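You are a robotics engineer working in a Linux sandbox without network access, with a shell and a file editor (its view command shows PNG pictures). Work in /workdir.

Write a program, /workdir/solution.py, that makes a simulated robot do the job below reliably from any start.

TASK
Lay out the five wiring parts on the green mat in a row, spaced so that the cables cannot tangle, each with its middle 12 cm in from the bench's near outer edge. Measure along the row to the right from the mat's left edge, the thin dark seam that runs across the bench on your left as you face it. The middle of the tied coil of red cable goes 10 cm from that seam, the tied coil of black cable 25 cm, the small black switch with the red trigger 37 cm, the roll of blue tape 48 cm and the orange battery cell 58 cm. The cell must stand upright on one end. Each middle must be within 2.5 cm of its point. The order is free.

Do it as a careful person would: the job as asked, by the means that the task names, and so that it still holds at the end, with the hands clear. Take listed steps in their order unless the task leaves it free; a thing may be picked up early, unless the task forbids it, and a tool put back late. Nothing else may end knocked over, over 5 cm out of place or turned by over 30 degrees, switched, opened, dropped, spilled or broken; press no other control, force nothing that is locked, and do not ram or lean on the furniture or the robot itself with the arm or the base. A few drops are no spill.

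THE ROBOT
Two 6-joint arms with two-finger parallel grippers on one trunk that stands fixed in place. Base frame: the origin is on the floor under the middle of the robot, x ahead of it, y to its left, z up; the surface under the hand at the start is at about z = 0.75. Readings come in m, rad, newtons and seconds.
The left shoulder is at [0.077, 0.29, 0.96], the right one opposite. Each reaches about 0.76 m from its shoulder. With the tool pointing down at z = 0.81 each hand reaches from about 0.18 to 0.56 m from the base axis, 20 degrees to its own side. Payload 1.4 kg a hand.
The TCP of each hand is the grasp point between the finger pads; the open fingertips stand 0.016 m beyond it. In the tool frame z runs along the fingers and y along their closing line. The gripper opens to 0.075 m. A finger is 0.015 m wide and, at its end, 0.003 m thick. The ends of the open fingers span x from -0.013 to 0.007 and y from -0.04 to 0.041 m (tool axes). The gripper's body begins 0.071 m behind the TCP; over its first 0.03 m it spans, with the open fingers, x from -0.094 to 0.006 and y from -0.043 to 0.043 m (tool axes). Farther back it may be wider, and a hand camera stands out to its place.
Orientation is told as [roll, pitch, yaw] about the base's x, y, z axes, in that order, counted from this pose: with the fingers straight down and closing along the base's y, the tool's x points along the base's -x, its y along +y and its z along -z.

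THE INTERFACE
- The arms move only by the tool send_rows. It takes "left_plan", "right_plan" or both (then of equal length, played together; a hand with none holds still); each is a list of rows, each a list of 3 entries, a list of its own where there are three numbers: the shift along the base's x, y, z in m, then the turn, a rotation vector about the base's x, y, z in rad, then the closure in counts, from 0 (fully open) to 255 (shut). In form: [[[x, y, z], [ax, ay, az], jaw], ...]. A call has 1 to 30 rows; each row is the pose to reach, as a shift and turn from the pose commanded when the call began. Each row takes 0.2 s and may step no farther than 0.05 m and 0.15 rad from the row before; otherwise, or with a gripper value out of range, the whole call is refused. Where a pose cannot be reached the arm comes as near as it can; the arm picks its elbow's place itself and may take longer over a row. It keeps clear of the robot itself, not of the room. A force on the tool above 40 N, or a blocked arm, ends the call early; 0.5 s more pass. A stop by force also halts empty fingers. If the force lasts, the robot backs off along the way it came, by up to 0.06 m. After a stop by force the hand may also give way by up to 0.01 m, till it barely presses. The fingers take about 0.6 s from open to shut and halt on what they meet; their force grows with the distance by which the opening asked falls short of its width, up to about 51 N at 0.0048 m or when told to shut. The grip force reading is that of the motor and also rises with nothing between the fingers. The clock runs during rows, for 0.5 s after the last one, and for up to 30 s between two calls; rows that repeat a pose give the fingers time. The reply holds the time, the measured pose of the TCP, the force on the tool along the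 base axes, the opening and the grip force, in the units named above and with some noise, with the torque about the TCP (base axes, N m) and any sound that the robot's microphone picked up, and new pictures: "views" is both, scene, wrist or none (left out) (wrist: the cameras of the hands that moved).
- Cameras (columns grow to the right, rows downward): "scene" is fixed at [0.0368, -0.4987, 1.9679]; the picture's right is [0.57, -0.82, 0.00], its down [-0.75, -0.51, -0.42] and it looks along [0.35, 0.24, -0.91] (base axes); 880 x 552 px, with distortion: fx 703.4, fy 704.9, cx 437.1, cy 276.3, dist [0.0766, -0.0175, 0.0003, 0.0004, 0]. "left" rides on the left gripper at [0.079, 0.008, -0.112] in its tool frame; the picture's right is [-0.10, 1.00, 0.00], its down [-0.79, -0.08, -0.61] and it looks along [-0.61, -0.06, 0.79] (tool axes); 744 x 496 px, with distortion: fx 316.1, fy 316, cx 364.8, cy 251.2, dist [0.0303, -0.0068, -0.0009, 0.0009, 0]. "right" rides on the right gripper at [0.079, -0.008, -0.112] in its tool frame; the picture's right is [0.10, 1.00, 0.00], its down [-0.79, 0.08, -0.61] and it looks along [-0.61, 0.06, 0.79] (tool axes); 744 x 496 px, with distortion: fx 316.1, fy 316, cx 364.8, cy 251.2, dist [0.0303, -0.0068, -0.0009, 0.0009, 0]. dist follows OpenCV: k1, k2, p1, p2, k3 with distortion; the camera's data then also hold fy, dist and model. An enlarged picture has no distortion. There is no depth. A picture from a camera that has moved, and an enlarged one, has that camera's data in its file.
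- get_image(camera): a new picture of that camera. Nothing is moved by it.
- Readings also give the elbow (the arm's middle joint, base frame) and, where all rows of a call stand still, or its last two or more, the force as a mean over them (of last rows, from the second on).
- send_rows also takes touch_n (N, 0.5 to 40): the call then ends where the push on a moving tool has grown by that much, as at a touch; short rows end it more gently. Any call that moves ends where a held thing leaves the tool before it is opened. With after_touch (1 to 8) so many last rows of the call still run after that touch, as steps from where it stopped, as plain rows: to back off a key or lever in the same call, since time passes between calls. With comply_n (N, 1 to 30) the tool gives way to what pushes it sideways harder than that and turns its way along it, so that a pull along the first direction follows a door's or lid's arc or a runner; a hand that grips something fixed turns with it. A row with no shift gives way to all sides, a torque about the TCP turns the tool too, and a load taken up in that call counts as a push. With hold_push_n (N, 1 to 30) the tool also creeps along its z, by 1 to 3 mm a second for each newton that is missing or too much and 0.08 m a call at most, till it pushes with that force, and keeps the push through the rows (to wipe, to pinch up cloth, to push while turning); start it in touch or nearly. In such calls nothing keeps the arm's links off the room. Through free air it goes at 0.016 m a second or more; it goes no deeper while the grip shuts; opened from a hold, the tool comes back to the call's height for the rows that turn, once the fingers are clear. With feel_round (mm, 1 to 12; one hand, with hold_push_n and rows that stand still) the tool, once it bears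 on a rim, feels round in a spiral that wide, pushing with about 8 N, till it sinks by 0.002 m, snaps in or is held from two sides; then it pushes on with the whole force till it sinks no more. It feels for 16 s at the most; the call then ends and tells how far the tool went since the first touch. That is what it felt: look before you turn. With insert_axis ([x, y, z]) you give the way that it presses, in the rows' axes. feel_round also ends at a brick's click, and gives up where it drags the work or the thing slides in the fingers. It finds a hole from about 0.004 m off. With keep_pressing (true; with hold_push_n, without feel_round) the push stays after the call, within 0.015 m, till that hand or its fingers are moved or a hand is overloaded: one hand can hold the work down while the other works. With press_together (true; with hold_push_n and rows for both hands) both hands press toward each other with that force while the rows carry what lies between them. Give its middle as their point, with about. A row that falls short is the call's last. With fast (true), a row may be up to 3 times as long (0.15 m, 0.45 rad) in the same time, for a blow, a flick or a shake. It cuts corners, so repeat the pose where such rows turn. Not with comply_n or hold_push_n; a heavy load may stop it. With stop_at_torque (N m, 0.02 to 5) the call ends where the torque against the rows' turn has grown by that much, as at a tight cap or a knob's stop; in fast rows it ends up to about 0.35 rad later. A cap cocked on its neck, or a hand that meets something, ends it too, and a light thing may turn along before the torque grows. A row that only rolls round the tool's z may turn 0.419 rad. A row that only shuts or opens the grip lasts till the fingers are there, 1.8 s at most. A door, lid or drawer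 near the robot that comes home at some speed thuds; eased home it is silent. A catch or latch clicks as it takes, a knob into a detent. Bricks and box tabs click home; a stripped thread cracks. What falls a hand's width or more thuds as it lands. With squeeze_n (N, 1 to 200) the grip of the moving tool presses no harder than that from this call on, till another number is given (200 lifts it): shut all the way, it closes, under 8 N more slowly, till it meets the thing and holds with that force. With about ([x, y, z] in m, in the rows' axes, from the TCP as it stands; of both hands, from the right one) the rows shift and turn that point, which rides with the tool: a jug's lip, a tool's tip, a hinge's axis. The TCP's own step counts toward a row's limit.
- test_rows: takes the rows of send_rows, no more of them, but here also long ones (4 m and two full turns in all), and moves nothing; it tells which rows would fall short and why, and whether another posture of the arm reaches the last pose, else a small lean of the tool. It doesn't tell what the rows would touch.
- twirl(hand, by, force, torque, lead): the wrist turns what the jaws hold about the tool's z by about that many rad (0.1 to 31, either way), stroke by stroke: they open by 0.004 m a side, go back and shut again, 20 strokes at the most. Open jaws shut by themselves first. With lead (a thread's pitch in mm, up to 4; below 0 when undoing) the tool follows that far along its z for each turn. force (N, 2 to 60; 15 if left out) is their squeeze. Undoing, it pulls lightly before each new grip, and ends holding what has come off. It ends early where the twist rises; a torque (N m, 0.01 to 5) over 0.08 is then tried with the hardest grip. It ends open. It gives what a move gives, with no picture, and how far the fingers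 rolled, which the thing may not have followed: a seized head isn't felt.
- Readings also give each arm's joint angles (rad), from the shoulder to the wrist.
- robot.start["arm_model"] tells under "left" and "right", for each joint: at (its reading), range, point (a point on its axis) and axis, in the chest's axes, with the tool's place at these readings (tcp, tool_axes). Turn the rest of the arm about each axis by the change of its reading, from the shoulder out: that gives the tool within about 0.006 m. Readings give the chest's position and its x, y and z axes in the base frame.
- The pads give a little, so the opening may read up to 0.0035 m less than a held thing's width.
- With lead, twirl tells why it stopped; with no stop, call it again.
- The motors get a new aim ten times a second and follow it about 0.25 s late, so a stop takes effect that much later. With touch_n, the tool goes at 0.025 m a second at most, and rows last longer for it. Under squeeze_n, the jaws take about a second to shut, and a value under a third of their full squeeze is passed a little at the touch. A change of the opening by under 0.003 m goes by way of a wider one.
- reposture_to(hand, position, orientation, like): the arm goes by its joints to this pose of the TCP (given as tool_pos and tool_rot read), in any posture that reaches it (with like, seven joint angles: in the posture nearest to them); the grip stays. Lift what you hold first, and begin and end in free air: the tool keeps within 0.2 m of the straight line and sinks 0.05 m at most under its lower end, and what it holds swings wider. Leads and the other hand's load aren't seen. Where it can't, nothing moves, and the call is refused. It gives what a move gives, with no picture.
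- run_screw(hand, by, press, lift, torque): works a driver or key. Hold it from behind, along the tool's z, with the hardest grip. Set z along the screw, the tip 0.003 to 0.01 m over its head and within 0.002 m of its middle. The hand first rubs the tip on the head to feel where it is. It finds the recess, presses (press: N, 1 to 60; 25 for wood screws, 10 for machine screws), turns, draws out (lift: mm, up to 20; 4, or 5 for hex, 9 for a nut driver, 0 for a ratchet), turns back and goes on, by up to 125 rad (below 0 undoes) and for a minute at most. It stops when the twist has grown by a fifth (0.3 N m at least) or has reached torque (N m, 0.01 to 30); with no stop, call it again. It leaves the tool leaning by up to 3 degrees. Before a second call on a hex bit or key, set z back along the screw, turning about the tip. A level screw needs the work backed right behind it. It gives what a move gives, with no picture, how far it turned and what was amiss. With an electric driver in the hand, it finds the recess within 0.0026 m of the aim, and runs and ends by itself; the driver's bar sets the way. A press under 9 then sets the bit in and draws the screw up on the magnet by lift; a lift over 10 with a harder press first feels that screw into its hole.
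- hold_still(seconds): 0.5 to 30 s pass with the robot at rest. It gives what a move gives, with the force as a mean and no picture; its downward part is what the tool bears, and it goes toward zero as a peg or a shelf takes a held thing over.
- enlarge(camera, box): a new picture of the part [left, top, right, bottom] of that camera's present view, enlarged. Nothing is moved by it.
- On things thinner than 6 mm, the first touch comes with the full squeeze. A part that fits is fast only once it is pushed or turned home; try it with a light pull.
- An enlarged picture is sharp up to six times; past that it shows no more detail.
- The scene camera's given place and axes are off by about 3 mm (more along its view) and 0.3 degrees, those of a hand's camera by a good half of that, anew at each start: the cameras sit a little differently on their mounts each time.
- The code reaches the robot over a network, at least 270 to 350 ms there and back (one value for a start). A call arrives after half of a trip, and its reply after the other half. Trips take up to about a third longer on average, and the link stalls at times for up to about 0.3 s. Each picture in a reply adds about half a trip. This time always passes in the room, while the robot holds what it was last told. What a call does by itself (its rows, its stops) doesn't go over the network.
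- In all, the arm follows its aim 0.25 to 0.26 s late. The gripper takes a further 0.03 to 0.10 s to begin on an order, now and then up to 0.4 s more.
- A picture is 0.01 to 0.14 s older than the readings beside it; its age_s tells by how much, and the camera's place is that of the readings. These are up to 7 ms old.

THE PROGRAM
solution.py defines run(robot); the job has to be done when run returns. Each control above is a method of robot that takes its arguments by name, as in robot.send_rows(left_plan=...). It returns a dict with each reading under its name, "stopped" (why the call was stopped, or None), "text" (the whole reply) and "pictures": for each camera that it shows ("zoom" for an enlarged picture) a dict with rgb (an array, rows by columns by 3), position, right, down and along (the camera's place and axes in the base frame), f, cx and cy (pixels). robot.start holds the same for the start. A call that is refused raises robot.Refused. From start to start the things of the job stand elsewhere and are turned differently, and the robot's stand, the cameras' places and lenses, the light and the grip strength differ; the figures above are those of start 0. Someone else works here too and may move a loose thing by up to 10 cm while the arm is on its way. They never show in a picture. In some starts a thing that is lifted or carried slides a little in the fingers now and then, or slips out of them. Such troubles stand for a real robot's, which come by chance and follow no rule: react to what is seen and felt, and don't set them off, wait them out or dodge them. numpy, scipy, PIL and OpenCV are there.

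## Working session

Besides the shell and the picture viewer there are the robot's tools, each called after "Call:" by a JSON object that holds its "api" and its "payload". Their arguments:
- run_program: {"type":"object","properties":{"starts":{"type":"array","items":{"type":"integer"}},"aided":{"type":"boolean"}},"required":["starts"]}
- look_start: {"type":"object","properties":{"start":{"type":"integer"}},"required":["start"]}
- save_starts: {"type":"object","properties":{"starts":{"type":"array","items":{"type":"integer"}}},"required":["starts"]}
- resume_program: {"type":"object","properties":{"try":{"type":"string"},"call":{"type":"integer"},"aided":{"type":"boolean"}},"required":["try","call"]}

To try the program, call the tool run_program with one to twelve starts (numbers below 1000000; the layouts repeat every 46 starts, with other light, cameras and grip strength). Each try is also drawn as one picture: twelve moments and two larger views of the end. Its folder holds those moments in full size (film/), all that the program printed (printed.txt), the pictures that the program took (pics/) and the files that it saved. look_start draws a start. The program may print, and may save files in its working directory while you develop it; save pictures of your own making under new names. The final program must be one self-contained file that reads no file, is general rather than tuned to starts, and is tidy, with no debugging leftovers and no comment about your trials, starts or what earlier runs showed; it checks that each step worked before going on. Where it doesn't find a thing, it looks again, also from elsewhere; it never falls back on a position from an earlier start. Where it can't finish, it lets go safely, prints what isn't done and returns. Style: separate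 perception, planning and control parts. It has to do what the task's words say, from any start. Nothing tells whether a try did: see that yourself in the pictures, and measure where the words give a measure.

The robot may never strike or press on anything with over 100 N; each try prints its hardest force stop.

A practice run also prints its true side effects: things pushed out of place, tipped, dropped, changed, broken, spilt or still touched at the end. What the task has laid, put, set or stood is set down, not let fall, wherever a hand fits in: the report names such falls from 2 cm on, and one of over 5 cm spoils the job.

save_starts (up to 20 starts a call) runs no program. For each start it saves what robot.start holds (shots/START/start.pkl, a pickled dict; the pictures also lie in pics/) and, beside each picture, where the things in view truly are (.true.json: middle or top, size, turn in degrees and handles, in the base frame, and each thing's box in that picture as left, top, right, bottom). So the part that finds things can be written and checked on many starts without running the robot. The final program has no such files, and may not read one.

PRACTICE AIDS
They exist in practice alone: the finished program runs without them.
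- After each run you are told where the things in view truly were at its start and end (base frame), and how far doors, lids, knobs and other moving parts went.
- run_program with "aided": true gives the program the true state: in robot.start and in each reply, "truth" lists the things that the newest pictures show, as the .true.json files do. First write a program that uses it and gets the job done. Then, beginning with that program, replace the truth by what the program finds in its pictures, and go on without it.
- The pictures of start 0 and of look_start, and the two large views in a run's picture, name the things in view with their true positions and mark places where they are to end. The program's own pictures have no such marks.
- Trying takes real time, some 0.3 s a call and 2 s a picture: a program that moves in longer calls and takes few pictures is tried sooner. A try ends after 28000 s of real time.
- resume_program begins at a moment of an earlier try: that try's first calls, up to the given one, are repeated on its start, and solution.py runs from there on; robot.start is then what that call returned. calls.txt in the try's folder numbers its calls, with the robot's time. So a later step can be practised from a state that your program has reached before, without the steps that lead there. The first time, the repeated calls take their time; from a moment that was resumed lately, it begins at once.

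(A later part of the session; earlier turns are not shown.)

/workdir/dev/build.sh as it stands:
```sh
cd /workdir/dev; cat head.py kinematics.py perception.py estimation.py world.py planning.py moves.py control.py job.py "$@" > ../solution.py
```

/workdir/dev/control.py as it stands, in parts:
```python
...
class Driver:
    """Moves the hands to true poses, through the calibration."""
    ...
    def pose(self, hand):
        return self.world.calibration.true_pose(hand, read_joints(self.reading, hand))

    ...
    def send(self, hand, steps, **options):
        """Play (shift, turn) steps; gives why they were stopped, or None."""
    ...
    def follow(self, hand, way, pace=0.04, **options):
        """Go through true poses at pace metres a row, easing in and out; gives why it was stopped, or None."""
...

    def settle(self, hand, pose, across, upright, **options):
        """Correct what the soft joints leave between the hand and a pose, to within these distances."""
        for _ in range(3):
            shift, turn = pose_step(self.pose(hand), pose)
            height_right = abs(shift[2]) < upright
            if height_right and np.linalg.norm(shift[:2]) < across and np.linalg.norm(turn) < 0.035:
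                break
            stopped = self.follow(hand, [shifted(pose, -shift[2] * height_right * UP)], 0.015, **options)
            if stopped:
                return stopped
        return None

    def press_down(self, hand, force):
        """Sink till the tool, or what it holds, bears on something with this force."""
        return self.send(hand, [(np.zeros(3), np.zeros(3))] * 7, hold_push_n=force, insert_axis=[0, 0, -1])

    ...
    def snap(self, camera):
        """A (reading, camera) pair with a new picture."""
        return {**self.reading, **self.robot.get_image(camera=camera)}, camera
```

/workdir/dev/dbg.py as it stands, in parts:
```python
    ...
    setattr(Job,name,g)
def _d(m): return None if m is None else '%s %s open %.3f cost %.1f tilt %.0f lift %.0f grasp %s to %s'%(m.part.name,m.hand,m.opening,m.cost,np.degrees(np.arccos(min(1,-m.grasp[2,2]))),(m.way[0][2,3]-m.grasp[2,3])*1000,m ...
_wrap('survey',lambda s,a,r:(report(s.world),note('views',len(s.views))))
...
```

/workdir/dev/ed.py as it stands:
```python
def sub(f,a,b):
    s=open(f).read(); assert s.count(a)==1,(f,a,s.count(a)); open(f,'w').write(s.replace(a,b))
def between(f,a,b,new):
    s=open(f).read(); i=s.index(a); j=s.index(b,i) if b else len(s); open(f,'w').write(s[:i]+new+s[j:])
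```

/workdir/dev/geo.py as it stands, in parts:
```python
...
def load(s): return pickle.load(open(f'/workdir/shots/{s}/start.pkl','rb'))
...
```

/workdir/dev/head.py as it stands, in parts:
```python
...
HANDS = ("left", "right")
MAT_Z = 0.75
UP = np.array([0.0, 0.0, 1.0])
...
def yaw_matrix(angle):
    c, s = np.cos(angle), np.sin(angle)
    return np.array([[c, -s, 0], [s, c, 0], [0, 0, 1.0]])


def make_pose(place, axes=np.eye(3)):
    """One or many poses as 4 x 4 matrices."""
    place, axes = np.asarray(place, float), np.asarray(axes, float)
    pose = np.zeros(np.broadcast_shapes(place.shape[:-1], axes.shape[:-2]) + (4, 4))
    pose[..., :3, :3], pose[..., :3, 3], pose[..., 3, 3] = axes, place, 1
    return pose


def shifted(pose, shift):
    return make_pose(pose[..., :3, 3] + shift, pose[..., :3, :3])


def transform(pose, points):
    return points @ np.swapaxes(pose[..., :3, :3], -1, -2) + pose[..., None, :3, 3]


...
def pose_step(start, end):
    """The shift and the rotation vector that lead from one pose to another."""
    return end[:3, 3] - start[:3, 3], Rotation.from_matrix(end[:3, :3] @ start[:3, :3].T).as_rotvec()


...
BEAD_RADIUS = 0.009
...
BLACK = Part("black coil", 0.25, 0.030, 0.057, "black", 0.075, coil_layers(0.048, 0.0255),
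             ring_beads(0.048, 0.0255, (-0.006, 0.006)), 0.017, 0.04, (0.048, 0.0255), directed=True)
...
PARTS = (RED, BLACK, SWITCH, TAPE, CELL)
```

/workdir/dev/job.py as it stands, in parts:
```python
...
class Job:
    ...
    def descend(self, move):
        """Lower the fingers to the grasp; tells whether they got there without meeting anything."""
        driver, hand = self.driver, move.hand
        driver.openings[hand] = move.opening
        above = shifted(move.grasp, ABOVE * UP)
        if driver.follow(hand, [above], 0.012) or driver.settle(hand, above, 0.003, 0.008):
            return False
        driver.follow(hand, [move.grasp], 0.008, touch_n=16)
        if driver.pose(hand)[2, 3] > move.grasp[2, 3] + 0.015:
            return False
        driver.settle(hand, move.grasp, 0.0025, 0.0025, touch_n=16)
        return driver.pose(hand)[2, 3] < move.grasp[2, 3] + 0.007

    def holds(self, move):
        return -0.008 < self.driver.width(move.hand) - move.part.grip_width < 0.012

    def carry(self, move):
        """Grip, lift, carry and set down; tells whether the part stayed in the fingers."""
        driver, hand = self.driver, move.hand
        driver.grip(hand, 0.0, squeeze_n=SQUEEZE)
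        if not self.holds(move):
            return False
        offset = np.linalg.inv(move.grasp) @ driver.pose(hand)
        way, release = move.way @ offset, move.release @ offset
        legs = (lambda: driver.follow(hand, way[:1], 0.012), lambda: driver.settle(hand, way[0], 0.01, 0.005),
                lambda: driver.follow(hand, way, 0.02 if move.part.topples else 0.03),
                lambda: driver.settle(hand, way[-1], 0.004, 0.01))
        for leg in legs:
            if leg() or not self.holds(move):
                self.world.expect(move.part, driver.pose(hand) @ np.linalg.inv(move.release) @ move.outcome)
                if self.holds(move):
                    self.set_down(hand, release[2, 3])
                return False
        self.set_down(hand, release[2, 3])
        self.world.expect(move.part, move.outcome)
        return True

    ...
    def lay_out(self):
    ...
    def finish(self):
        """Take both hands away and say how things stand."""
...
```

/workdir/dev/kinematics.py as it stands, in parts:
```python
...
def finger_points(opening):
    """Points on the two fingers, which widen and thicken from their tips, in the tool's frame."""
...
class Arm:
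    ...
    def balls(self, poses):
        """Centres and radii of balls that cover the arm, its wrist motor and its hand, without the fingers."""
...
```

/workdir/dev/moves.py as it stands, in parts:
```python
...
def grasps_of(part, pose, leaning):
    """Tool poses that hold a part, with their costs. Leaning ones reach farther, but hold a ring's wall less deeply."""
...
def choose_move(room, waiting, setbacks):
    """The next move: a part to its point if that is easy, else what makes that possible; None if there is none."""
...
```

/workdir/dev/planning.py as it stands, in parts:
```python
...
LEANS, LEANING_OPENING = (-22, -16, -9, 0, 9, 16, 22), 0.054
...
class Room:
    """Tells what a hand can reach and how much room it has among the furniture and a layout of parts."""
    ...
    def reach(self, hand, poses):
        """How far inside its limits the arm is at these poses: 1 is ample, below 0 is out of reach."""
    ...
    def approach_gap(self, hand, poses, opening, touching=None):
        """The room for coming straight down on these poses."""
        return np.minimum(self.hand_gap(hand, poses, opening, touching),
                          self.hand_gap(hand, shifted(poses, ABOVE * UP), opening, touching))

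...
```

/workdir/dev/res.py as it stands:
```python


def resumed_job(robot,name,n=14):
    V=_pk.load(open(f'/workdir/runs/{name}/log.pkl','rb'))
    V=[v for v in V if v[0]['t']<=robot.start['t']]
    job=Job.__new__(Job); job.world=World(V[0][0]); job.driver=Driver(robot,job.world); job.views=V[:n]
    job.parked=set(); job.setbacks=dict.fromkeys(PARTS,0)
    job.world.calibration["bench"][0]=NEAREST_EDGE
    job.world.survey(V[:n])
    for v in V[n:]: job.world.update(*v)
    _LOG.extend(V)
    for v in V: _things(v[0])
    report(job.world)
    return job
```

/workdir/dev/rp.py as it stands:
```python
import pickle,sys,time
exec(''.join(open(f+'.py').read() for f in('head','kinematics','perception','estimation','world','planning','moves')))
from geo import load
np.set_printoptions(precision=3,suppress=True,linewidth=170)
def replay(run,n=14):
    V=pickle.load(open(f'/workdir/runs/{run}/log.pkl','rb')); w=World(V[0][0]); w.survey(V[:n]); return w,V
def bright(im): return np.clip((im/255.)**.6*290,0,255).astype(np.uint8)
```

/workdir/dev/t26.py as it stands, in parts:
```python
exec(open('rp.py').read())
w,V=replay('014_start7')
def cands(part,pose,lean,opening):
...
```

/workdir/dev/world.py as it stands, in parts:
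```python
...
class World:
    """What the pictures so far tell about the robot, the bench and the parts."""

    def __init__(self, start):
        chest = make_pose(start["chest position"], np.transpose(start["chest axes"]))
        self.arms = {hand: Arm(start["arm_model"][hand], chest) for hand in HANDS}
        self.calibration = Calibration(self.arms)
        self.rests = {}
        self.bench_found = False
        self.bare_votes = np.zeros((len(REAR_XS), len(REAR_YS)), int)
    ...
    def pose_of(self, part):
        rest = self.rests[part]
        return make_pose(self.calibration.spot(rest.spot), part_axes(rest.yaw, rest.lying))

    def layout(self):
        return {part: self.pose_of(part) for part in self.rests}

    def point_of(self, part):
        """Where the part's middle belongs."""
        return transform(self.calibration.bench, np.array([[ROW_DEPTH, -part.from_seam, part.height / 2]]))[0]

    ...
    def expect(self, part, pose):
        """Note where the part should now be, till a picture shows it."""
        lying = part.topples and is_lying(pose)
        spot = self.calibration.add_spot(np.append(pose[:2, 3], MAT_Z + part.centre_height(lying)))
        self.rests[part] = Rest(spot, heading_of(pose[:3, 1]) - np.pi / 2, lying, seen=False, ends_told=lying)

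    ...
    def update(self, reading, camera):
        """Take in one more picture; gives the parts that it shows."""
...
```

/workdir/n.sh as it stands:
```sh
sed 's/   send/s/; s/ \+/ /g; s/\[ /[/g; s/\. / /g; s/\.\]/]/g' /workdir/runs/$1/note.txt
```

```bash
cd /workdir/dev; cat > t27.py <<'E'
exec(open('rp.py').read())
for run in ('014_start7','014_start16'):
  w,V=replay(run)
  for v in V[14:23]: w.update(*v)
  for p in PARTS:
    if p is not BLACK: w.expect(p,make_pose(w.point_of(p),yaw_matrix(np.pi/2)))
  room=Room(w,w.layout()); print(w.pose_of(BLACK)[:3,3])
  for hand in HANDS:
    g,c=grasps_of(BLACK,room.layout[BLACK],True); r=room.reach(hand,g); k=r>0
    print(hand,k.sum(),(k&(c<np.inf)).sum())
    g,c,r=g[k],c[k],r[k]
    if not k.any(): continue
    own=room.trees[BLACK].query(transform(g,finger_points(LEANING_OPENING)))[0].min(-1)-BEAD_RADIUS
    gap=room.approach_gap(hand,g,LEANING_OPENING,BLACK); ce,ra=w.arms[hand].balls(g); cl=(ce[...,2]-ra).min(-1)-MAT_Z
    for i in np.argsort(-np.minimum(own,gap))[:6]: print('  c %.1f reach %.2f own %.4f gap %.4f mat %.4f tilt %.0f lean %.0f'%(c[i],r[i],own[i],gap[i],cl[i],np.degrees(np.arccos(-g[i,2,2])),np.degrees(np.arcsin(g[i,2,1]))),g[i,:3,3])
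  m=choose_move(room,[BLACK],dict.fromkeys(PARTS,0)); print(m and (m.cost,m.outcome[:3,3]))
E
python3 t27.py
```

```text
[0.741 0.046 0.765]
left 19 19
  c 3.9 reach 0.49 own 0.0068 gap 0.0156 mat 0.0156 tilt 53 lean -22 [0.72  0.091 0.776]
  c 3.7 reach 0.10 own 0.0067 gap 0.0207 mat 0.0276 tilt 49 lean -22 [0.721 0.091 0.777]
  c 3.6 reach 0.03 own 0.0085 gap 0.0035 mat 0.0035 tilt 58 lean 22 [0.717 0.033 0.775]
  c 4.1 reach 0.83 own 0.0060 gap 0.0035 mat 0.0035 tilt 58 lean -22 [0.72  0.091 0.775]
  c 3.9 reach 0.07 own 0.0034 gap 0.0156 mat 0.0156 tilt 53 lean -22 [0.727 0.094 0.776]
  c 3.2 reach 0.14 own 0.0031 gap 0.0136 mat 0.0136 tilt 52 lean -16 [0.72  0.091 0.774]
right 0 0
(np.float64(5.573857128786441), array([0.421, 0.063, 0.765]))
[0.757 0.128 0.765]
left 1 1
  c 4.1 reach 0.24 own 0.0028 gap 0.0035 mat 0.0035 tilt 58 lean -22 [0.746 0.173 0.775]
right 0 0
(np.float64(16.212191453835384), array([0.47 , 0.117, 0.765]))
```

```bash
cd /workdir/dev; python3 - <<'E'
from ed import *
between('control.py','    def settle(','    def press_down(','''    def settle(self, hand, pose, across, upright):
        """Correct, in free air, what the soft joints leave between the hand and a pose, to within these distances."""
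        for _ in range(3):
            shift, turn = pose_step(self.pose(hand), pose)
            height_right = abs(shift[2]) < upright
            if height_right and np.linalg.norm(shift[:2]) < across and np.linalg.norm(turn) < 0.035:
                break
            stopped = self.follow(hand, [shifted(pose, -shift[2] * height_right * UP)], 0.015)
            if stopped:
                return stopped
        return None

    def lower(self, hand, pose):
        """Go gently down to a pose, or till the hand bears on something; gives the height that is left."""
        for _ in range(4):
            shift = pose[:3, 3] - self.pose(hand)[:3, 3]
            sink = -shift[2] if shift[2] < -0.0025 else 0.0
            if not sink and np.linalg.norm(shift[:2]) < 0.0025:
                break
            stopped = self.follow(hand, [shifted(pose, (-shift[2] - sink) * UP)], 0.008, touch_n=16)
            if sink and self.pose(hand)[2, 3] - pose[2, 3] > sink - 0.001:
                if not stopped:
                    self.send(hand, [(sink * UP, np.zeros(3))])
                break
        return self.pose(hand)[2, 3] - pose[2, 3]

''')
between('job.py','        driver.follow(hand, [move.grasp], 0.008, touch_n=16)','    def holds(','''        return driver.lower(hand, move.grasp) < 0.007

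''')
sub('job.py','< 0.012\n\n    def carry','< 0.016\n\n    def carry')
E
cat > e12.py <<'E'

def run(robot):
    name={'a':'014_start7','b':'014_start16'}['a' if abs(robot.start['t']-TA)<0.5 else 'b']
    job=resumed_job(robot,name)
    job.parked=set(h for h in HANDS if job.driver.pose(h)[0,3]<0.22)
    g=Driver.grip
    def grip(self,hand,opening,**o):
        r=g(self,hand,opening,**o); self.snap(hand); return r
    Driver.grip=grip
    job.lay_out(); job.finish()
E
cd ..; for s in 7 16; do python3 - <<E
import pickle
V=pickle.load(open('/workdir/runs/014_start$s/log.pkl','rb'))
print([(i,v[0]['t']) for i,v in enumerate(V) if 19<i<27])
E
grep get_image runs/014_start$s/calls.txt | sed -n 18,25p | tr '\n' ';'; done
```

```text
[(20, 172.5), (21, 201.7), (22, 207.1), (23, 220.3), (24, 226.9), (25, 239.3), (26, 246.0)]
80 162.9 s get_image;83 172.8 s get_image;100 202.1 s get_image;102 207.5 s get_image;110 220.7 s get_image;112 227.3 s get_image;119 239.7 s get_image;121 246.4 s get_image;[(20, 164.8), (21, 169.4), (22, 172.5), (23, 175.7), (24, 201.0), (25, 211.8), (26, 226.9)]
64 132.7 s get_image;82 165.2 s get_image;84 169.8 s get_image;86 172.8 s get_image;88 176.1 s get_image;102 201.3 s get_image;105 212.3 s get_image;114 227.2 s get_image;
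```

```bash
cd /workdir/dev; sed -i 's/TA)<0.5/202.1)<0.5/' e12.py; sh build.sh dbg.py res.py e12.py; python3 -c "exec(open('../solution.py').read())"
```

```text
Traceback (most recent call last):
  File "<string>", line 1, in <module>
    exec(open('../solution.py').read())
    ~~~~^^^^^^^^^^^^^^^^^^^^^^^^^^^^^^^
  File "<string>", line 1690, in <module>
  File "<string>", line 1680, in _wrap
AttributeError: type object 'Job' has no attribute 'drag'
```

Call:
{"api": "resume_program", "payload": {"try": "014_start7", "call": 100, "aided": true}}

```text
start 7: the program crashed; ended at 202 s after 0 calls; force stops 0; side effects: none; picture: runs/015_start7/film.png
truly, at the start (base frame, m): trigger switch middle [0.368, -0.141, 0.759], turned 13.0 degrees; yellow line second back mat top [0.55, -0.266, 0.75], turned 90.0 degrees; lithium cell middle [0.364, -0.081, 0.782], turned -91.0 degrees; tied cable hank middle [0.511, 0.279, 0.765], turned 90.0 degrees; tied cable hank middle [0.746, 0.045, 0.765], turned 90.0 degrees; masking tape middle [0.587, -0.007, 0.76], turned 29.0 degrees; switch trigger middle [0.399, -0.13, 0.759], slid to -0.0 (shut 0.0, open 0.007)
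truly, at the end (base frame, m): yellow line second back mat top [0.55, -0.266, 0.75], turned 90.0 degrees; lithium cell middle [0.42, -0.262, 0.782], turned -91.0 degrees; tied cable hank middle [0.423, 0.21, 0.765], turned 87.0 degrees; tied cable hank middle [0.746, 0.045, 0.765], turned 90.0 degrees; masking tape middle [0.418, -0.169, 0.76], turned 34.0 degrees
truly, parts that move: switch trigger slides from 0 (shut) to 7 (open) mm: -0 at the start, -0 to -0 on the way, -0 at the end
Traceback (most recent call last):
  File "solution.py", line 1690, in <module>
    _wrap('drag',lambda s,a,r:note('DRAG',r))
    ~~~~~^^^^^^^^^^^^^^^^^^^^^^^^^^^^^^^^^^^^
  File "solution.py", line 1680, in _wrap
    f=getattr(Job,name)
AttributeError: type object 'Job' has no attribute 'drag'
```

Call:
{"api": "resume_program", "payload": {"try": "014_start16", "call": 102, "aided": true}}

```text
start 16: the program crashed; ended at 202 s after 0 calls; force stops 0; side effects: none; picture: runs/016_start16/film.png
truly, at the start (base frame, m): trigger switch middle [0.528, -0.042, 0.759], turned 172.0 degrees; yellow line second back mat top [0.6, -0.216, 0.75], turned 90.0 degrees; lithium cell middle [0.585, 0.098, 0.782], turned 95.0 degrees; tied cable hank middle [0.589, 0.348, 0.765], turned 90.0 degrees; tied cable hank middle [0.758, 0.126, 0.765], turned 90.0 degrees; masking tape middle [0.702, -0.115, 0.76], turned -125.0 degrees; switch trigger middle [0.495, -0.04, 0.759], slid to -0.0 (shut 0.0, open 0.007)
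truly, at the end (base frame, m): trigger switch middle [0.468, -0.003, 0.759], turned 147.0 degrees; yellow line second back mat top [0.6, -0.216, 0.75], turned 90.0 degrees; lithium cell middle [0.466, -0.211, 0.782], turned 97.0 degrees; tied cable hank middle [0.477, 0.264, 0.765], turned 93.0 degrees; tied cable hank middle [0.758, 0.126, 0.765], turned 90.0 degrees; masking tape middle [0.474, -0.111, 0.76], turned -145.0 degrees; switch trigger middle [0.439, 0.012, 0.759], slid to -0.0 (shut 0.0, open 0.007); green harness wire middle [0.485, 0.555, 0.752]
truly, parts that move: switch trigger slides from 0 (shut) to 7 (open) mm: -0 at the start, -0 to -0 on the way, -0 at the end
Traceback (most recent call last):
  File "solution.py", line 1690, in <module>
    _wrap('drag',lambda s,a,r:note('DRAG',r))
    ~~~~~^^^^^^^^^^^^^^^^^^^^^^^^^^^^^^^^^^^^
  File "solution.py", line 1680, in _wrap
    f=getattr(Job,name)
AttributeError: type object 'Job' has no attribute 'drag'
```

```bash
cd /workdir; for r in 015_start7 016_start16; do sh n.sh $r | sed -n 7,32p | cut -c1-180; done
```

```text
sed: can't read /workdir/runs/015_start7/note.txt: No such file or directory
sed: can't read /workdir/runs/016_start16/note.txt: No such file or directory
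```

```bash
cd /workdir/dev; sed -i "/_wrap('drag'/d" dbg.py; sed -i "s/(m.way\[0\]\[2,3\]-m.grasp\[2,3\])\*1000,m.grasp/(m.way[0][2,3]-m.grasp[2,3])*1000,m.grasp/; s/'%s %s open %.3f cost %.1f tilt %.0f lift/'%s %s open %.3f cost %.1f tilt %.0f lean %.0f lift/; s/np.degrees(np.arccos(min(1,-m.grasp\[2,2\]))),/np.degrees(np.arccos(min(1,-m.grasp[2,2]))),np.degrees(np.arcsin(m.grasp[2,1])),/" dbg.py; sh build.sh dbg.py res.py e12.py; python3 -c "exec(open('../solution.py').read())" && echo fine
```

```text
fine
```

Call:
{"api": "resume_program", "payload": {"try": "014_start7", "call": 100, "aided": true}}

```text
start 7: the program ran to its end; ended at 378 s after 97 calls; force stops 0; side effects: none; picture: runs/017_start7/film.png
truly, at the start (base frame, m): trigger switch middle [0.368, -0.141, 0.759], turned 13.0 degrees; yellow line second back mat top [0.55, -0.266, 0.75], turned 90.0 degrees; lithium cell middle [0.364, -0.081, 0.782], turned -91.0 degrees; tied cable hank middle [0.511, 0.279, 0.765], turned 90.0 degrees; tied cable hank middle [0.746, 0.045, 0.765], turned 90.0 degrees; masking tape middle [0.587, -0.007, 0.76], turned 29.0 degrees; switch trigger middle [0.399, -0.13, 0.759], slid to -0.0 (shut 0.0, open 0.007)
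truly, at the end (base frame, m): trigger switch middle [0.421, -0.052, 0.759], turned 0.0 degrees; yellow line second back mat top [0.55, -0.266, 0.75], turned 90.0 degrees; lithium cell middle [0.42, -0.262, 0.782], turned -91.0 degrees; tied cable hank middle [0.423, 0.21, 0.765], turned 87.0 degrees; tied cable hank middle [0.423, 0.06, 0.765], turned 100.0 degrees; masking tape middle [0.418, -0.169, 0.76], turned 34.0 degrees; green harness wire middle [0.435, 0.505, 0.752]
truly, parts that move: switch trigger slides from 0 (shut) to 7 (open) mm: -0 at the start, -0 to -0 on the way, -0 at the end
All five parts are at their points.
```

Call:
{"api": "resume_program", "payload": {"try": "014_start16", "call": 102, "aided": true}}

```text
start 16: the program ran to its end; ended at 315 s after 56 calls; force stops 0; side effects: none; picture: runs/018_start16/film.png
truly, at the start (base frame, m): trigger switch middle [0.528, -0.042, 0.759], turned 172.0 degrees; yellow line second back mat top [0.6, -0.216, 0.75], turned 90.0 degrees; lithium cell middle [0.585, 0.098, 0.782], turned 95.0 degrees; tied cable hank middle [0.589, 0.348, 0.765], turned 90.0 degrees; tied cable hank middle [0.758, 0.126, 0.765], turned 90.0 degrees; masking tape middle [0.702, -0.115, 0.76], turned -125.0 degrees; switch trigger middle [0.495, -0.04, 0.759], slid to -0.0 (shut 0.0, open 0.007)
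truly, at the end (base frame, m): trigger switch middle [0.473, -0.009, 0.759], turned 149.0 degrees; yellow line second back mat top [0.6, -0.216, 0.75], turned 90.0 degrees; lithium cell middle [0.466, -0.211, 0.782], turned 97.0 degrees; tied cable hank middle [0.477, 0.264, 0.765], turned 93.0 degrees; tied cable hank middle [0.467, 0.105, 0.765], turned 103.0 degrees; masking tape middle [0.474, -0.111, 0.76], turned -145.0 degrees; green harness wire middle [0.485, 0.555, 0.752]
truly, parts that move: switch trigger slides from 0 (shut) to 7 (open) mm: -0 at the start, -0 to -0 on the way, -0 at the end
All five parts are at their points.
```

```bash
cd /workdir; for r in 017_start7 018_start16; do sh n.sh $r | sed -n 7,30p | cut -c1-180; done
```

```text
CHOSE switch right open 0.072 cost 0.1 tilt 0 lean 0 lift 25 grasp [0.369 -0.142 0.77 ] to [0.421 -0.058] 0.6s
s l 25 d [-189 690 164] err [3.4 -0.8 5.3] deg 1.3 at [0.204 0.499 1.005] F [2.6, 3.0, 1.9] w 0.0748 0.1 
s r 13 d [164 351 -174] err [2.3 4.3 6.9] deg 0.9 at [0.371 -0.139 0.837] F [-1.2, -0.8, 2.2] w 0.075 0.1 
 look right red[424 211]e[1 1] cel[421 -262]e[1 0] #22
s r 3 d [-16 -11 68] err [-1.5 -2 -6.1] deg 1.1 at [0.353 -0.151 0.9 ] F [7.4, 2.4, 1.2] w 0.075 0.0 
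 look right red[424 211]e[1 1] swi[423 -52]e[3 1] tap[420 -168]e[2 1] cel[421 -262]e[1 0] #23
FIND switch True
s r 5 d [69 99 -68] err [0.3 -3.6 3.9] deg 1.0 at [0.422 -0.056 0.833] F [-8.3, -5.4, -1.3] w 0.075 0.0 
 look right red[424 211]e[1 1] swi[423 -52]e[3 1] tap[419 -168]e[1 1] #24
APPROACHED switch right open 0.072 cost 0.1 tilt 0 lean 0 lift 25 grasp [0.421 -0.053 0.77 ] to [0.421 -0.058]
s r 4 d [-1 3 -30] err [1.6 2.1 1.6] deg 0.5 at [0.422 -0.05 0.805] F [4.4, 1.5, 0.9] w 0.072 0.1 
s r 6 d [-1 -3 -35] err [0.4 2.8 2 ] deg 0.3 at [0.421 -0.05 0.771] F [0.5, 0.9, 1.4] w 0.072 0.0 touch_n 
DESCEND True [0.6 2.3 1.3]
s r 2 d [0 0 0] err [-1.8 -1 -3.5] deg 0.9 at [0.42 -0.052 0.768] F [2.1, 0.4, 1.4] w 0.0414 24.0 squeeze_n 
s r 4 d [0 0 25] err [-4.5 -3 -13.2] deg 1.4 at [0.415 -0.055 0.779] F [0.8, 0.1, -2.3] w 0.0414 24.1 
s r 1 d [4 3 14] err [1.9 0.6 1.7] deg 0.3 at [0.422 -0.051 0.795] F [5.8, 3.0, -1.6] w 0.0414 24.0 
s r 4 d [-3 -5 -2] err [-1.1 2.7 1.2] deg 0.6 at [0.418 -0.054 0.795] F [10.3, 5.5, -1.8] w 0.0414 24.1 
s r 5 d [-0 -0 -27] err [3.9 0.6 12.5] deg 1.7 at [0.421 -0.053 0.78 ] F [-1.0, 0.3, 0.9] w 0.0414 24.4 touch_n 
s r 7 d [0 0 0] err [0.4 -0.1 -11.9] deg 0.2 at [0.422 -0.053 0.768] F [-0.4, 0.0, 3.8] w 0.0414 24.0 hold_push_n insert_axis 
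CARRY True
s r 2 d [0 0 0] err [-0.3 0.5 0.5] deg 0.2 at [0.421 -0.053 0.769] F [-1.0, 0.3, 0.0] w 0.0724 0.0 
s r 5 d [0 0 60] err [-5.1 -2.7 -18.2] deg 1.6 at [0.416 -0.056 0.81 ] F [7.2, 4.8, -2.9] w 0.0724 0.1 
s r 3 d [5 3 18] err [0.7 -0.2 0.5] deg 0.5 at [0.422 -0.053 0.829] F [-1.2, -0.4, -1.5] w 0.0724 0.1 
s r 1 d [-1 0 -0] err [1.6 0.8 1.8] deg 0.8 at [0.423 -0.052 0.831] F [5.2, 2.6, -0.7] w 0.075 0.0 
CHOSE switch left open 0.072 cost 0.3 tilt 15 lean 0 lift 25 grasp [0.469 0.01 0.771] to [0.47 -0.003] 0.3s
s r 17 d [-257 -426 166] err [0.9 1.6 -1 ] deg 0.5 at [0.201 -0.498 1 ] F [2.8, -2.0, -0.5] w 0.075 0.1 
s l 18 d [270 -483 -173] err [-1.3 0.3 3.7] deg 0.7 at [0.467 0.01 0.834] F [-8.3, 5.3, -0.1] w 0.0748 0.0 
 look left bla[758 128]e[0 2] swi[472 0]e[4 3] cel[470 -218]e[4 -7] #25
APPROACHED switch left open 0.072 cost 0.3 tilt 15 lean 0 lift 25 grasp [0.468 0.002 0.771] to [0.47 -0.003]
s l 4 d [1 -8 -31] err [1.2 0.4 3.3] deg 0.3 at [0.47 0.002 0.807] F [-3.6, 4.4, 1.5] w 0.0748 0.0 
s l 6 d [-1 -0 -36] err [3.1 -3.1 3.4] deg 0.6 at [0.471 -0.001 0.774] F [-0.5, 0.4, 1.5] w 0.0748 0.1 touch_n 
s l 1 d [-3 3 -3] err [1.2 -1.3 -0.7] deg 0.4 at [0.47 0.001 0.771] F [4.8, -2.0, 2.2] w 0.0745 0.1 touch_n 
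DESCEND True [1.5 -1 -0.1]
s l 2 d [0 0 0] err [-1.3 -0.8 -0.4] deg 0.3 at [0.468 0 0.77 ] F [2.4, -1.3, 2.4] w 0.0414 24.7 squeeze_n 
s l 4 d [-0 0 25] err [-7.7 6.3 -21.1] deg 2.4 at [0.46 0.005 0.775] F [0.5, 0.7, -3.2] w 0.0414 25.0 
s l 3 d [8 -5 20] err [0.3 -0.8 2.4] deg 0.2 at [0.469 0 0.797] F [0.2, 1.3, -2.0] w 0.0414 24.8 
s l 1 d [-2 -3 -2] err [2.2 1.4 2.4] deg 0.3 at [0.469 -0.001 0.797] F [2.6, -1.9, -2.0] w 0.0414 24.7 
s l 5 d [0 -0 -27] err [4.6 -5.8 17.4] deg 2.3 at [0.474 -0.007 0.788] F [2.8, -1.7, 1.6] w 0.0414 25.3 touch_n 
s l 7 d [0 0 0] err [-0.8 0.7 -16.8] deg 0.4 at [0.473 -0.006 0.77 ] F [-1.5, 0.8, 4.2] w 0.0414 25.0 hold_push_n insert_axis 
CARRY True
s l 2 d [0 0 0] err [0.5 0.4 0.5] deg 0.2 at [0.473 -0.006 0.771] F [0.8, -0.7, 0.1] w 0.0725 0.1 
s l 5 d [-0 0 60] err [-4.1 3.4 -22.9] deg 1.5 at [0.469 -0.002 0.808] F [4.9, -4.4, -1.5] w 0.0725 0.0 
s l 3 d [4 -3 23] err [-0.1 -0.6 -1.5] deg 0.4 at [0.473 -0.006 0.829] F [2.7, -2.0, -2.6] w 0.0725 0.1 
s l 1 d [-0 0 2] err [1.7 -1.1 4.9] deg 0.6 at [0.475 -0.007 0.836] F [7.8, -6.2, -0.7] w 0.0725 0.1 
 look left bla[758 128]e[0 2] swi[476 -6]e[3 3] tap[474 -112]e[0 -1] cel[469 -219]e[3 -8] #28
PERFORMED switch miss 0.006
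CHOSE black coil left open 0.054 cost 16.2 tilt 58 lean -22 lift 25 grasp [0.747 0.173 0.775] to [0.47 0.117] 0.7s
s l 13 d [271 177 -2] err [2.7 -6.1 16.2] deg 1.6 at [0.75 0.166 0.852] F [-14.5, 2.6, 0.8] w 0.0725 0.2 
```

```bash
cd /workdir; for r in 017_start7 018_start16; do sh n.sh $r | awk '/CHOSE black/{f=1} f' | head -64 | grep -v 'w 0.07' | cut -c1-170; echo; done
```

```text
CHOSE black coil left open 0.054 cost 5.7 tilt 53 lean -22 lift 25 grasp [0.726 0.093 0.776] to [0.421 0.062] 0.2s
 look left bla[740 46]e[-6 1] #28
APPROACHED black coil left open 0.054 cost 5.6 tilt 49 lean -22 lift 25 grasp [0.719 0.091 0.777] to [0.421 0.062]
s l 4 d [21 -2 -26] err [2.4 1.1 0.4] deg 0.4 at [0.722 0.092 0.81 ] F [8.2, -2.4, 0.4] w 0.0538 0.0 
s l 6 d [-2 -1 -34] err [0.3 -0.3 2.6] deg 0.5 at [0.719 0.09 0.779] F [-4.0, 0.9, 2.2] w 0.0536 0.0 touch_n 
s l 1 d [-0 0 -3] err [3.5 -0.8 0.7] deg 1.0 at [0.723 0.09 0.777] F [1.5, -0.1, 0.1] w 0.0536 0.3 touch_n 
s l 1 d [-4 0 -0] err [3.5 -0.6 1.1] deg 1.0 at [0.722 0.09 0.778] F [8.3, -2.4, 0.2] w 0.0536 0.2 touch_n 
s l 1 d [-3 1 -0] err [3.2 -0.5 -1 ] deg 0.9 at [0.722 0.091 0.777] F [-1.3, 1.0, -0.8] w 0.0538 0.1 touch_n 
DESCEND True [3.2 -0.2 0.6]
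s l 2 d [0 0 0] err [-3.6 2.6 2.9] deg 1.2 at [0.718 0.093 0.779] F [0.5, 0.4, 0.3] w 0.0 28.5 squeeze_n 
CARRY False
s l 2 d [0 0 0] err [-3.7 3.3 -5.1] deg 1.6 at [0.715 0.096 0.775] F [-8.8, 3.8, 1.2] w 0.054 0.1 
s l 4 d [-0 0 33] err [-5.3 1.4 -21.1] deg 1.7 at [0.709 0.097 0.786] F [1.4, -1.2, -3.3] w 0.054 0.0 
s l 3 d [5 -1 21] err [-1.5 -0.4 -1.7] deg 0.5 at [0.713 0.095 0.805] F [1.7, 0.5, -2.4] w 0.054 0.0 
 look left bla[747 37]e[-8 -1] #31
PERFORMED black coil miss 0.326
CHOSE black coil left open 0.054 cost 6.6 tilt 53 lean -22 lift 25 grasp [0.734 0.085 0.776] to [0.421 0.062] 0.2s
 look left bla[746 37]e[-9 -1] #32
APPROACHED black coil left open 0.054 cost 6.1 tilt 53 lean -22 lift 25 grasp [0.722 0.081 0.776] to [0.422 0.062]
s l 6 d [-14 1 -18] err [0.9 4.4 -7.5] deg 0.7 at [0.723 0.086 0.802] F [0.1, 1.1, -0.9] w 0.054 0.1 
s l 1 d [-1 -6 -0] err [-0.8 1.4 -2.9] deg 0.7 at [0.721 0.082 0.799] F [5.8, -2.9, -1.4] w 0.054 0.0 
s l 1 d [1 -1 10] err [-3.1 0.1 -10.4] deg 1.1 at [0.718 0.08 0.798] F [-8.4, 4.5, -1.3] w 0.054 0.1 
s l 1 d [3 0 11] err [0.2 -0.9 -0.8] deg 0.2 at [0.722 0.079 0.808] F [8.1, -2.8, -2.0] w 0.054 0.0 
s l 5 d [0 1 -32] err [4.6 -1.6 27.3] deg 2.4 at [0.727 0.079 0.803] F [-1.1, -0.3, 1.7] w 0.054 0.0 touch_n 
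s l 5 d [-5 2 -27] err [2.7 -1.2 16.2] deg 1.0 at [0.724 0.08 0.793] F [2.9, -1.0, -1.1] w 0.054 0.0 touch_n STOP 3 (left hand): F changed by as much as was asked; the co
s l 4 d [-2 1 -17] err [2 -1.1 10.1] deg 0.2 at [0.724 0.08 0.785] F [-7.2, 3.2, 1.1] w 0.054 0.1 touch_n 
s l 3 d [-2 1 -9] err [2.3 -1.3 7.1] deg 0.2 at [0.724 0.079 0.783] F [-8.1, 2.5, 1.3] w 0.054 0.1 touch_n STOP 3 (left hand): F changed by as much as was asked; the comm
DESCEND False [2.6 -1.2 7.3]
s l 2 d [0 0 0] err [0.2 0.7 1.8] deg 0.3 at [0.724 0.08 0.785] F [-7.7, 2.5, 1.2] w 0.054 0.1 
s l 4 d [-0 0 33] err [-4.6 0.8 -22.7] deg 1.9 at [0.72 0.081 0.796] F [5.8, -2.0, -3.2] w 0.054 0.1 
s l 3 d [4 -2 23] err [0.4 0.5 3.6] deg 0.3 at [0.725 0.079 0.823] F [14.7, -5.6, -1.9] w 0.054 0.0 
 look left bla[748 37]e[-7 -1] #34
PERFORMED black coil miss 0.328
CHOSE black coil left open 0.054 cost 6.4 tilt 53 lean -22 lift 25 grasp [0.732 0.083 0.776] to [0.422 0.063] 0.2s
 look left bla[749 37]e[-6 -1] #35
APPROACHED black coil left open 0.054 cost 6.4 tilt 53 lean -22 lift 25 grasp [0.731 0.083 0.776] to [0.422 0.063]
s l 3 d [-4 4 -19] err [2 -0.3 4.1] deg 0.7 at [0.732 0.082 0.813] F [-6.9, 2.9, 1.6] w 0.054 0.1 
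s l 6 d [-2 1 -37] err [-3.7 0.7 7 ] deg 1.2 at [0.727 0.085 0.782] F [-5.3, 1.8, -1.3] w 0.054 0.1 touch_n STOP 5 (left hand): F changed by as much as was asked; the com
s l 1 d [4 -2 -6] err [4 -0.2 11 ] deg 1.1 at [0.735 0.083 0.787] F [-9.8, 3.6, 2.8] w 0.054 0.0 touch_n 
s l 1 d [0 0 6] err [-0.9 -0.4 -6.6] deg 0.2 at [0.734 0.082 0.787] F [1.6, -0.5, -0.3] w 0.054 0.1 
DESCEND False [3.1 -0.9 11.3]
s l 2 d [0 0 0] err [-0.1 -0.1 0 ] deg 0.0 at [0.733 0.082 0.786] F [2.3, 0.3, -0.7] w 0.054 0.1 
s l 4 d [-0 0 33] err [-4.9 2.6 -16 ] deg 1.7 at [0.729 0.084 0.804] F [-5.9, 2.1, -1.6] w 0.054 0.0 
s l 3 d [4 -2 15] err [1 -0.4 5.7] deg 0.2 at [0.734 0.083 0.824] F [-9.9, 5.0, 0.0] w 0.054 0.1 
 look left bla[750 37]e[-5 -1] #37
PERFORMED black coil miss 0.329
CHOSE black coil left open 0.054 cost 15.6 tilt 58 lean -22 lift 25 grasp [0.743 0.086 0.775] to [0.422 0.063] 0.6s
 look left bla[753 37]e[-2 -1] #38
APPROACHED black coil left open 0.054 cost 15.3 tilt 58 lean -22 lift 25 grasp [0.739 0.084 0.775] to [0.422 0.064]
s l 4 d [-8 2 -27] err [-0 5.3 -3.5] deg 0.7 at [0.739 0.09 0.805] F [-5.5, 2.2, 0.8] w 0.0542 0.2 
s l 1 d [-0 -5 -0] err [0.2 0.4 0.7] deg 0.4 at [0.739 0.086 0.805] F [1.0, 0.9, 0.4] w 0.0542 0.2 
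s l 5 d [-1 -1 -30] err [-0.5 0.1 4.4] deg 0.2 at [0.737 0.084 0.779] F [-6.8, 1.7, 1.9] w 0.0542 0.2 touch_n 
s l 1 d [1 1 -4] err [0.6 -1.3 2.7] deg 0.5 at [0.739 0.083 0.777] F [-9.4, 3.6, 1.9] w 0.0542 0.0 touch_n 
DESCEND True [0.6 -1.2 1.7]
s l 2 d [0 0 0] err [5.1 -4.8 7.2] deg 2.0 at [0.744 0.078 0.785] F [-13.6, 5.3, 3.9] w 0.0196 29.5 squeeze_n 
s l 4 d [0 -0 25] err [-3.8 2 -21.5] deg 1.4 at [0.74 0.08 0.788] F [6.0, -0.9, -2.1] w 0.018 28.8 

CHOSE black coil left open 0.054 cost 16.2 tilt 58 lean -22 lift 25 grasp [0.747 0.173 0.775] to [0.47 0.117] 0.7s
 look left #29
 look left bla[758 129]e[0 3] #30
FIND black coil True
 look left bla[731 137]e[-27 11] #31
 look left bla[756 129]e[-2 3] #32
 look left bla[756 129]e[-2 3] #33
APPROACHED black coil left open 0.054 cost 6.2 tilt 53 lean -22 lift 25 grasp [0.74 0.176 0.776] to [0.47 0.117]
s l 1 d [5 2 -11] err [-0.9 0.1 -4.5] deg 0.6 at [0.74 0.177 0.803] F [-6.5, 0.7, 1.2] w 0.0546 0.0 
s l 5 d [1 -2 -27] err [2.5 0.8 5.9] deg 0.5 at [0.743 0.177 0.783] F [8.3, -1.6, -1.4] w 0.0546 0.0 touch_n 
s l 1 d [-3 -1 -7] err [2.4 1.3 0.8] deg 0.9 at [0.743 0.177 0.777] F [-13.2, 2.1, 3.4] w 0.0546 0.5 touch_n 
DESCEND True [2.2 1.2 1.1]
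s l 2 d [0 0 0] err [3.9 -3.5 5.4] deg 1.4 at [0.746 0.172 0.782] F [-4.4, 0.0, 1.8] w 0.0263 24.6 squeeze_n 
s l 4 d [-0 0 25] err [-6 2.8 -20.6] deg 1.9 at [0.74 0.174 0.787] F [11.8, -1.3, -4.1] w 0.0238 24.6 
s l 3 d [6 -2 20] err [-9.8 2.1 -19.8] deg 3.3 at [0.736 0.175 0.786] F [-6.5, 0.6, -1.7] w 0.0238 25.0 
s l 3 d [10 -3 21] err [-3.8 1.8 -4.2] deg 1.3 at [0.742 0.173 0.803] F [11.2, -2.9, -4.1] w 0.0238 24.7 
s l 12 d [-306 -24 5] err [7.9 0 19.2] deg 2.8 at [0.446 0.148 0.827] F [4.5, -1.4, -4.3] w 0.0235 24.5 
s l 3 d [-9 -1 -20] err [1 -0.1 8.2] deg 1.2 at [0.438 0.147 0.816] F [0.2, 0.3, 0.6] w 0.0235 24.3 
s l 6 d [-0 0 -33] err [1.3 1.2 4.6] deg 0.7 at [0.439 0.148 0.787] F [-1.5, 2.3, 4.9] w 0.0232 24.0 touch_n 
s l 7 d [0 0 0] err [1 0.2 -0.3] deg 0.7 at [0.44 0.148 0.787] F [-2.2, 0.8, 5.8] w 0.023 25.3 hold_push_n insert_axis 
CARRY True
s l 2 d [0 0 0] err [-0.1 -0.3 0.4] deg 0.1 at [0.44 0.148 0.787] F [-0.5, 0.6, 0.0] w 0.054 0.1 
s l 6 d [0 -0 60] err [-3.5 -0.1 -14.3] deg 1.3 at [0.436 0.148 0.832] F [0.2, 1.1, -4.1] w 0.054 0.0 
s l 3 d [4 0 15] err [-0.4 -2.1 -0.2] deg 0.7 at [0.44 0.147 0.848] F [-1.8, 3.4, -0.1] w 0.054 0.0 
 look left red[479 269]e[2 5] #36
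 look left bla[467 109]e[0 4] swi[476 -7]e[3 2] tap[475 -112]e[1 -1] cel[469 -219]e[3 -8] #37
FIND black coil True
PERFORMED black coil miss 0.009
 look left red[479 269]e[2 5] bla[467 109]e[0 4] swi[476 -7]e[3 2] #38
 look right red[478 269]e[1 5] bla[466 109]e[-1 4] swi[475 -6]e[2 3] tap[474 -111]e[0 0] cel[468 -215]e[2 -4] #39
 look scene red[478 270]e[1 6] bla[466 111]e[-1 6] swi[475 -4]e[2 5] tap[474 -109]e[0 2] cel[467 -212]e[1 -1] #40
EST bench [0.35 0.369 0 ] [0.35 0.365] True
 red coil [0.478 0.27 0.765] 93 False | true [0.477 0.264 0.765] 93.0 0
 black coil [0.466 0.111 0.765] -253 False | true [0.467 0.105 0.765] 103.0 0
 switch [0.475 -0.004 0.759] -209 False | true [0.473 -0.009 0.759] 149.0 0
 tape [0.474 -0.109 0.76 ] 0 False | true [0.474 -0.111 0.76 ] -145.0 0
 cell [0.467 -0.212 0.782] 0 False | true [0.466 -0.211 0.782] 97.0 0
```

```bash
cd /workdir/dev; cat > t28.py <<'E'
exec(open('rp.py').read())
outs=[]
for run,idx in (('017_start7',(28,29,33,36,38,39)),('018_start16',(29,31,34))):
  V=pickle.load(open(f'/workdir/runs/{run}/log.pkl','rb'))
  for i in idx:
    im=bright(V[i][0]['pictures']['left']['rgb'])[20:330,170:560].copy(); cv2.putText(im,str(i),(5,20),0,0.7,(255,255,0),2); outs.append(im)
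cv2.imwrite('/tmp/a.png',cv2.resize(np.vstack([np.hstack(outs[i:i+3]) for i in range(0,len(outs),3)]),None,fx=1.2,fy=1.2)[...,::-1])
E
python3 t28.py && echo ok
```

```text
ok
```

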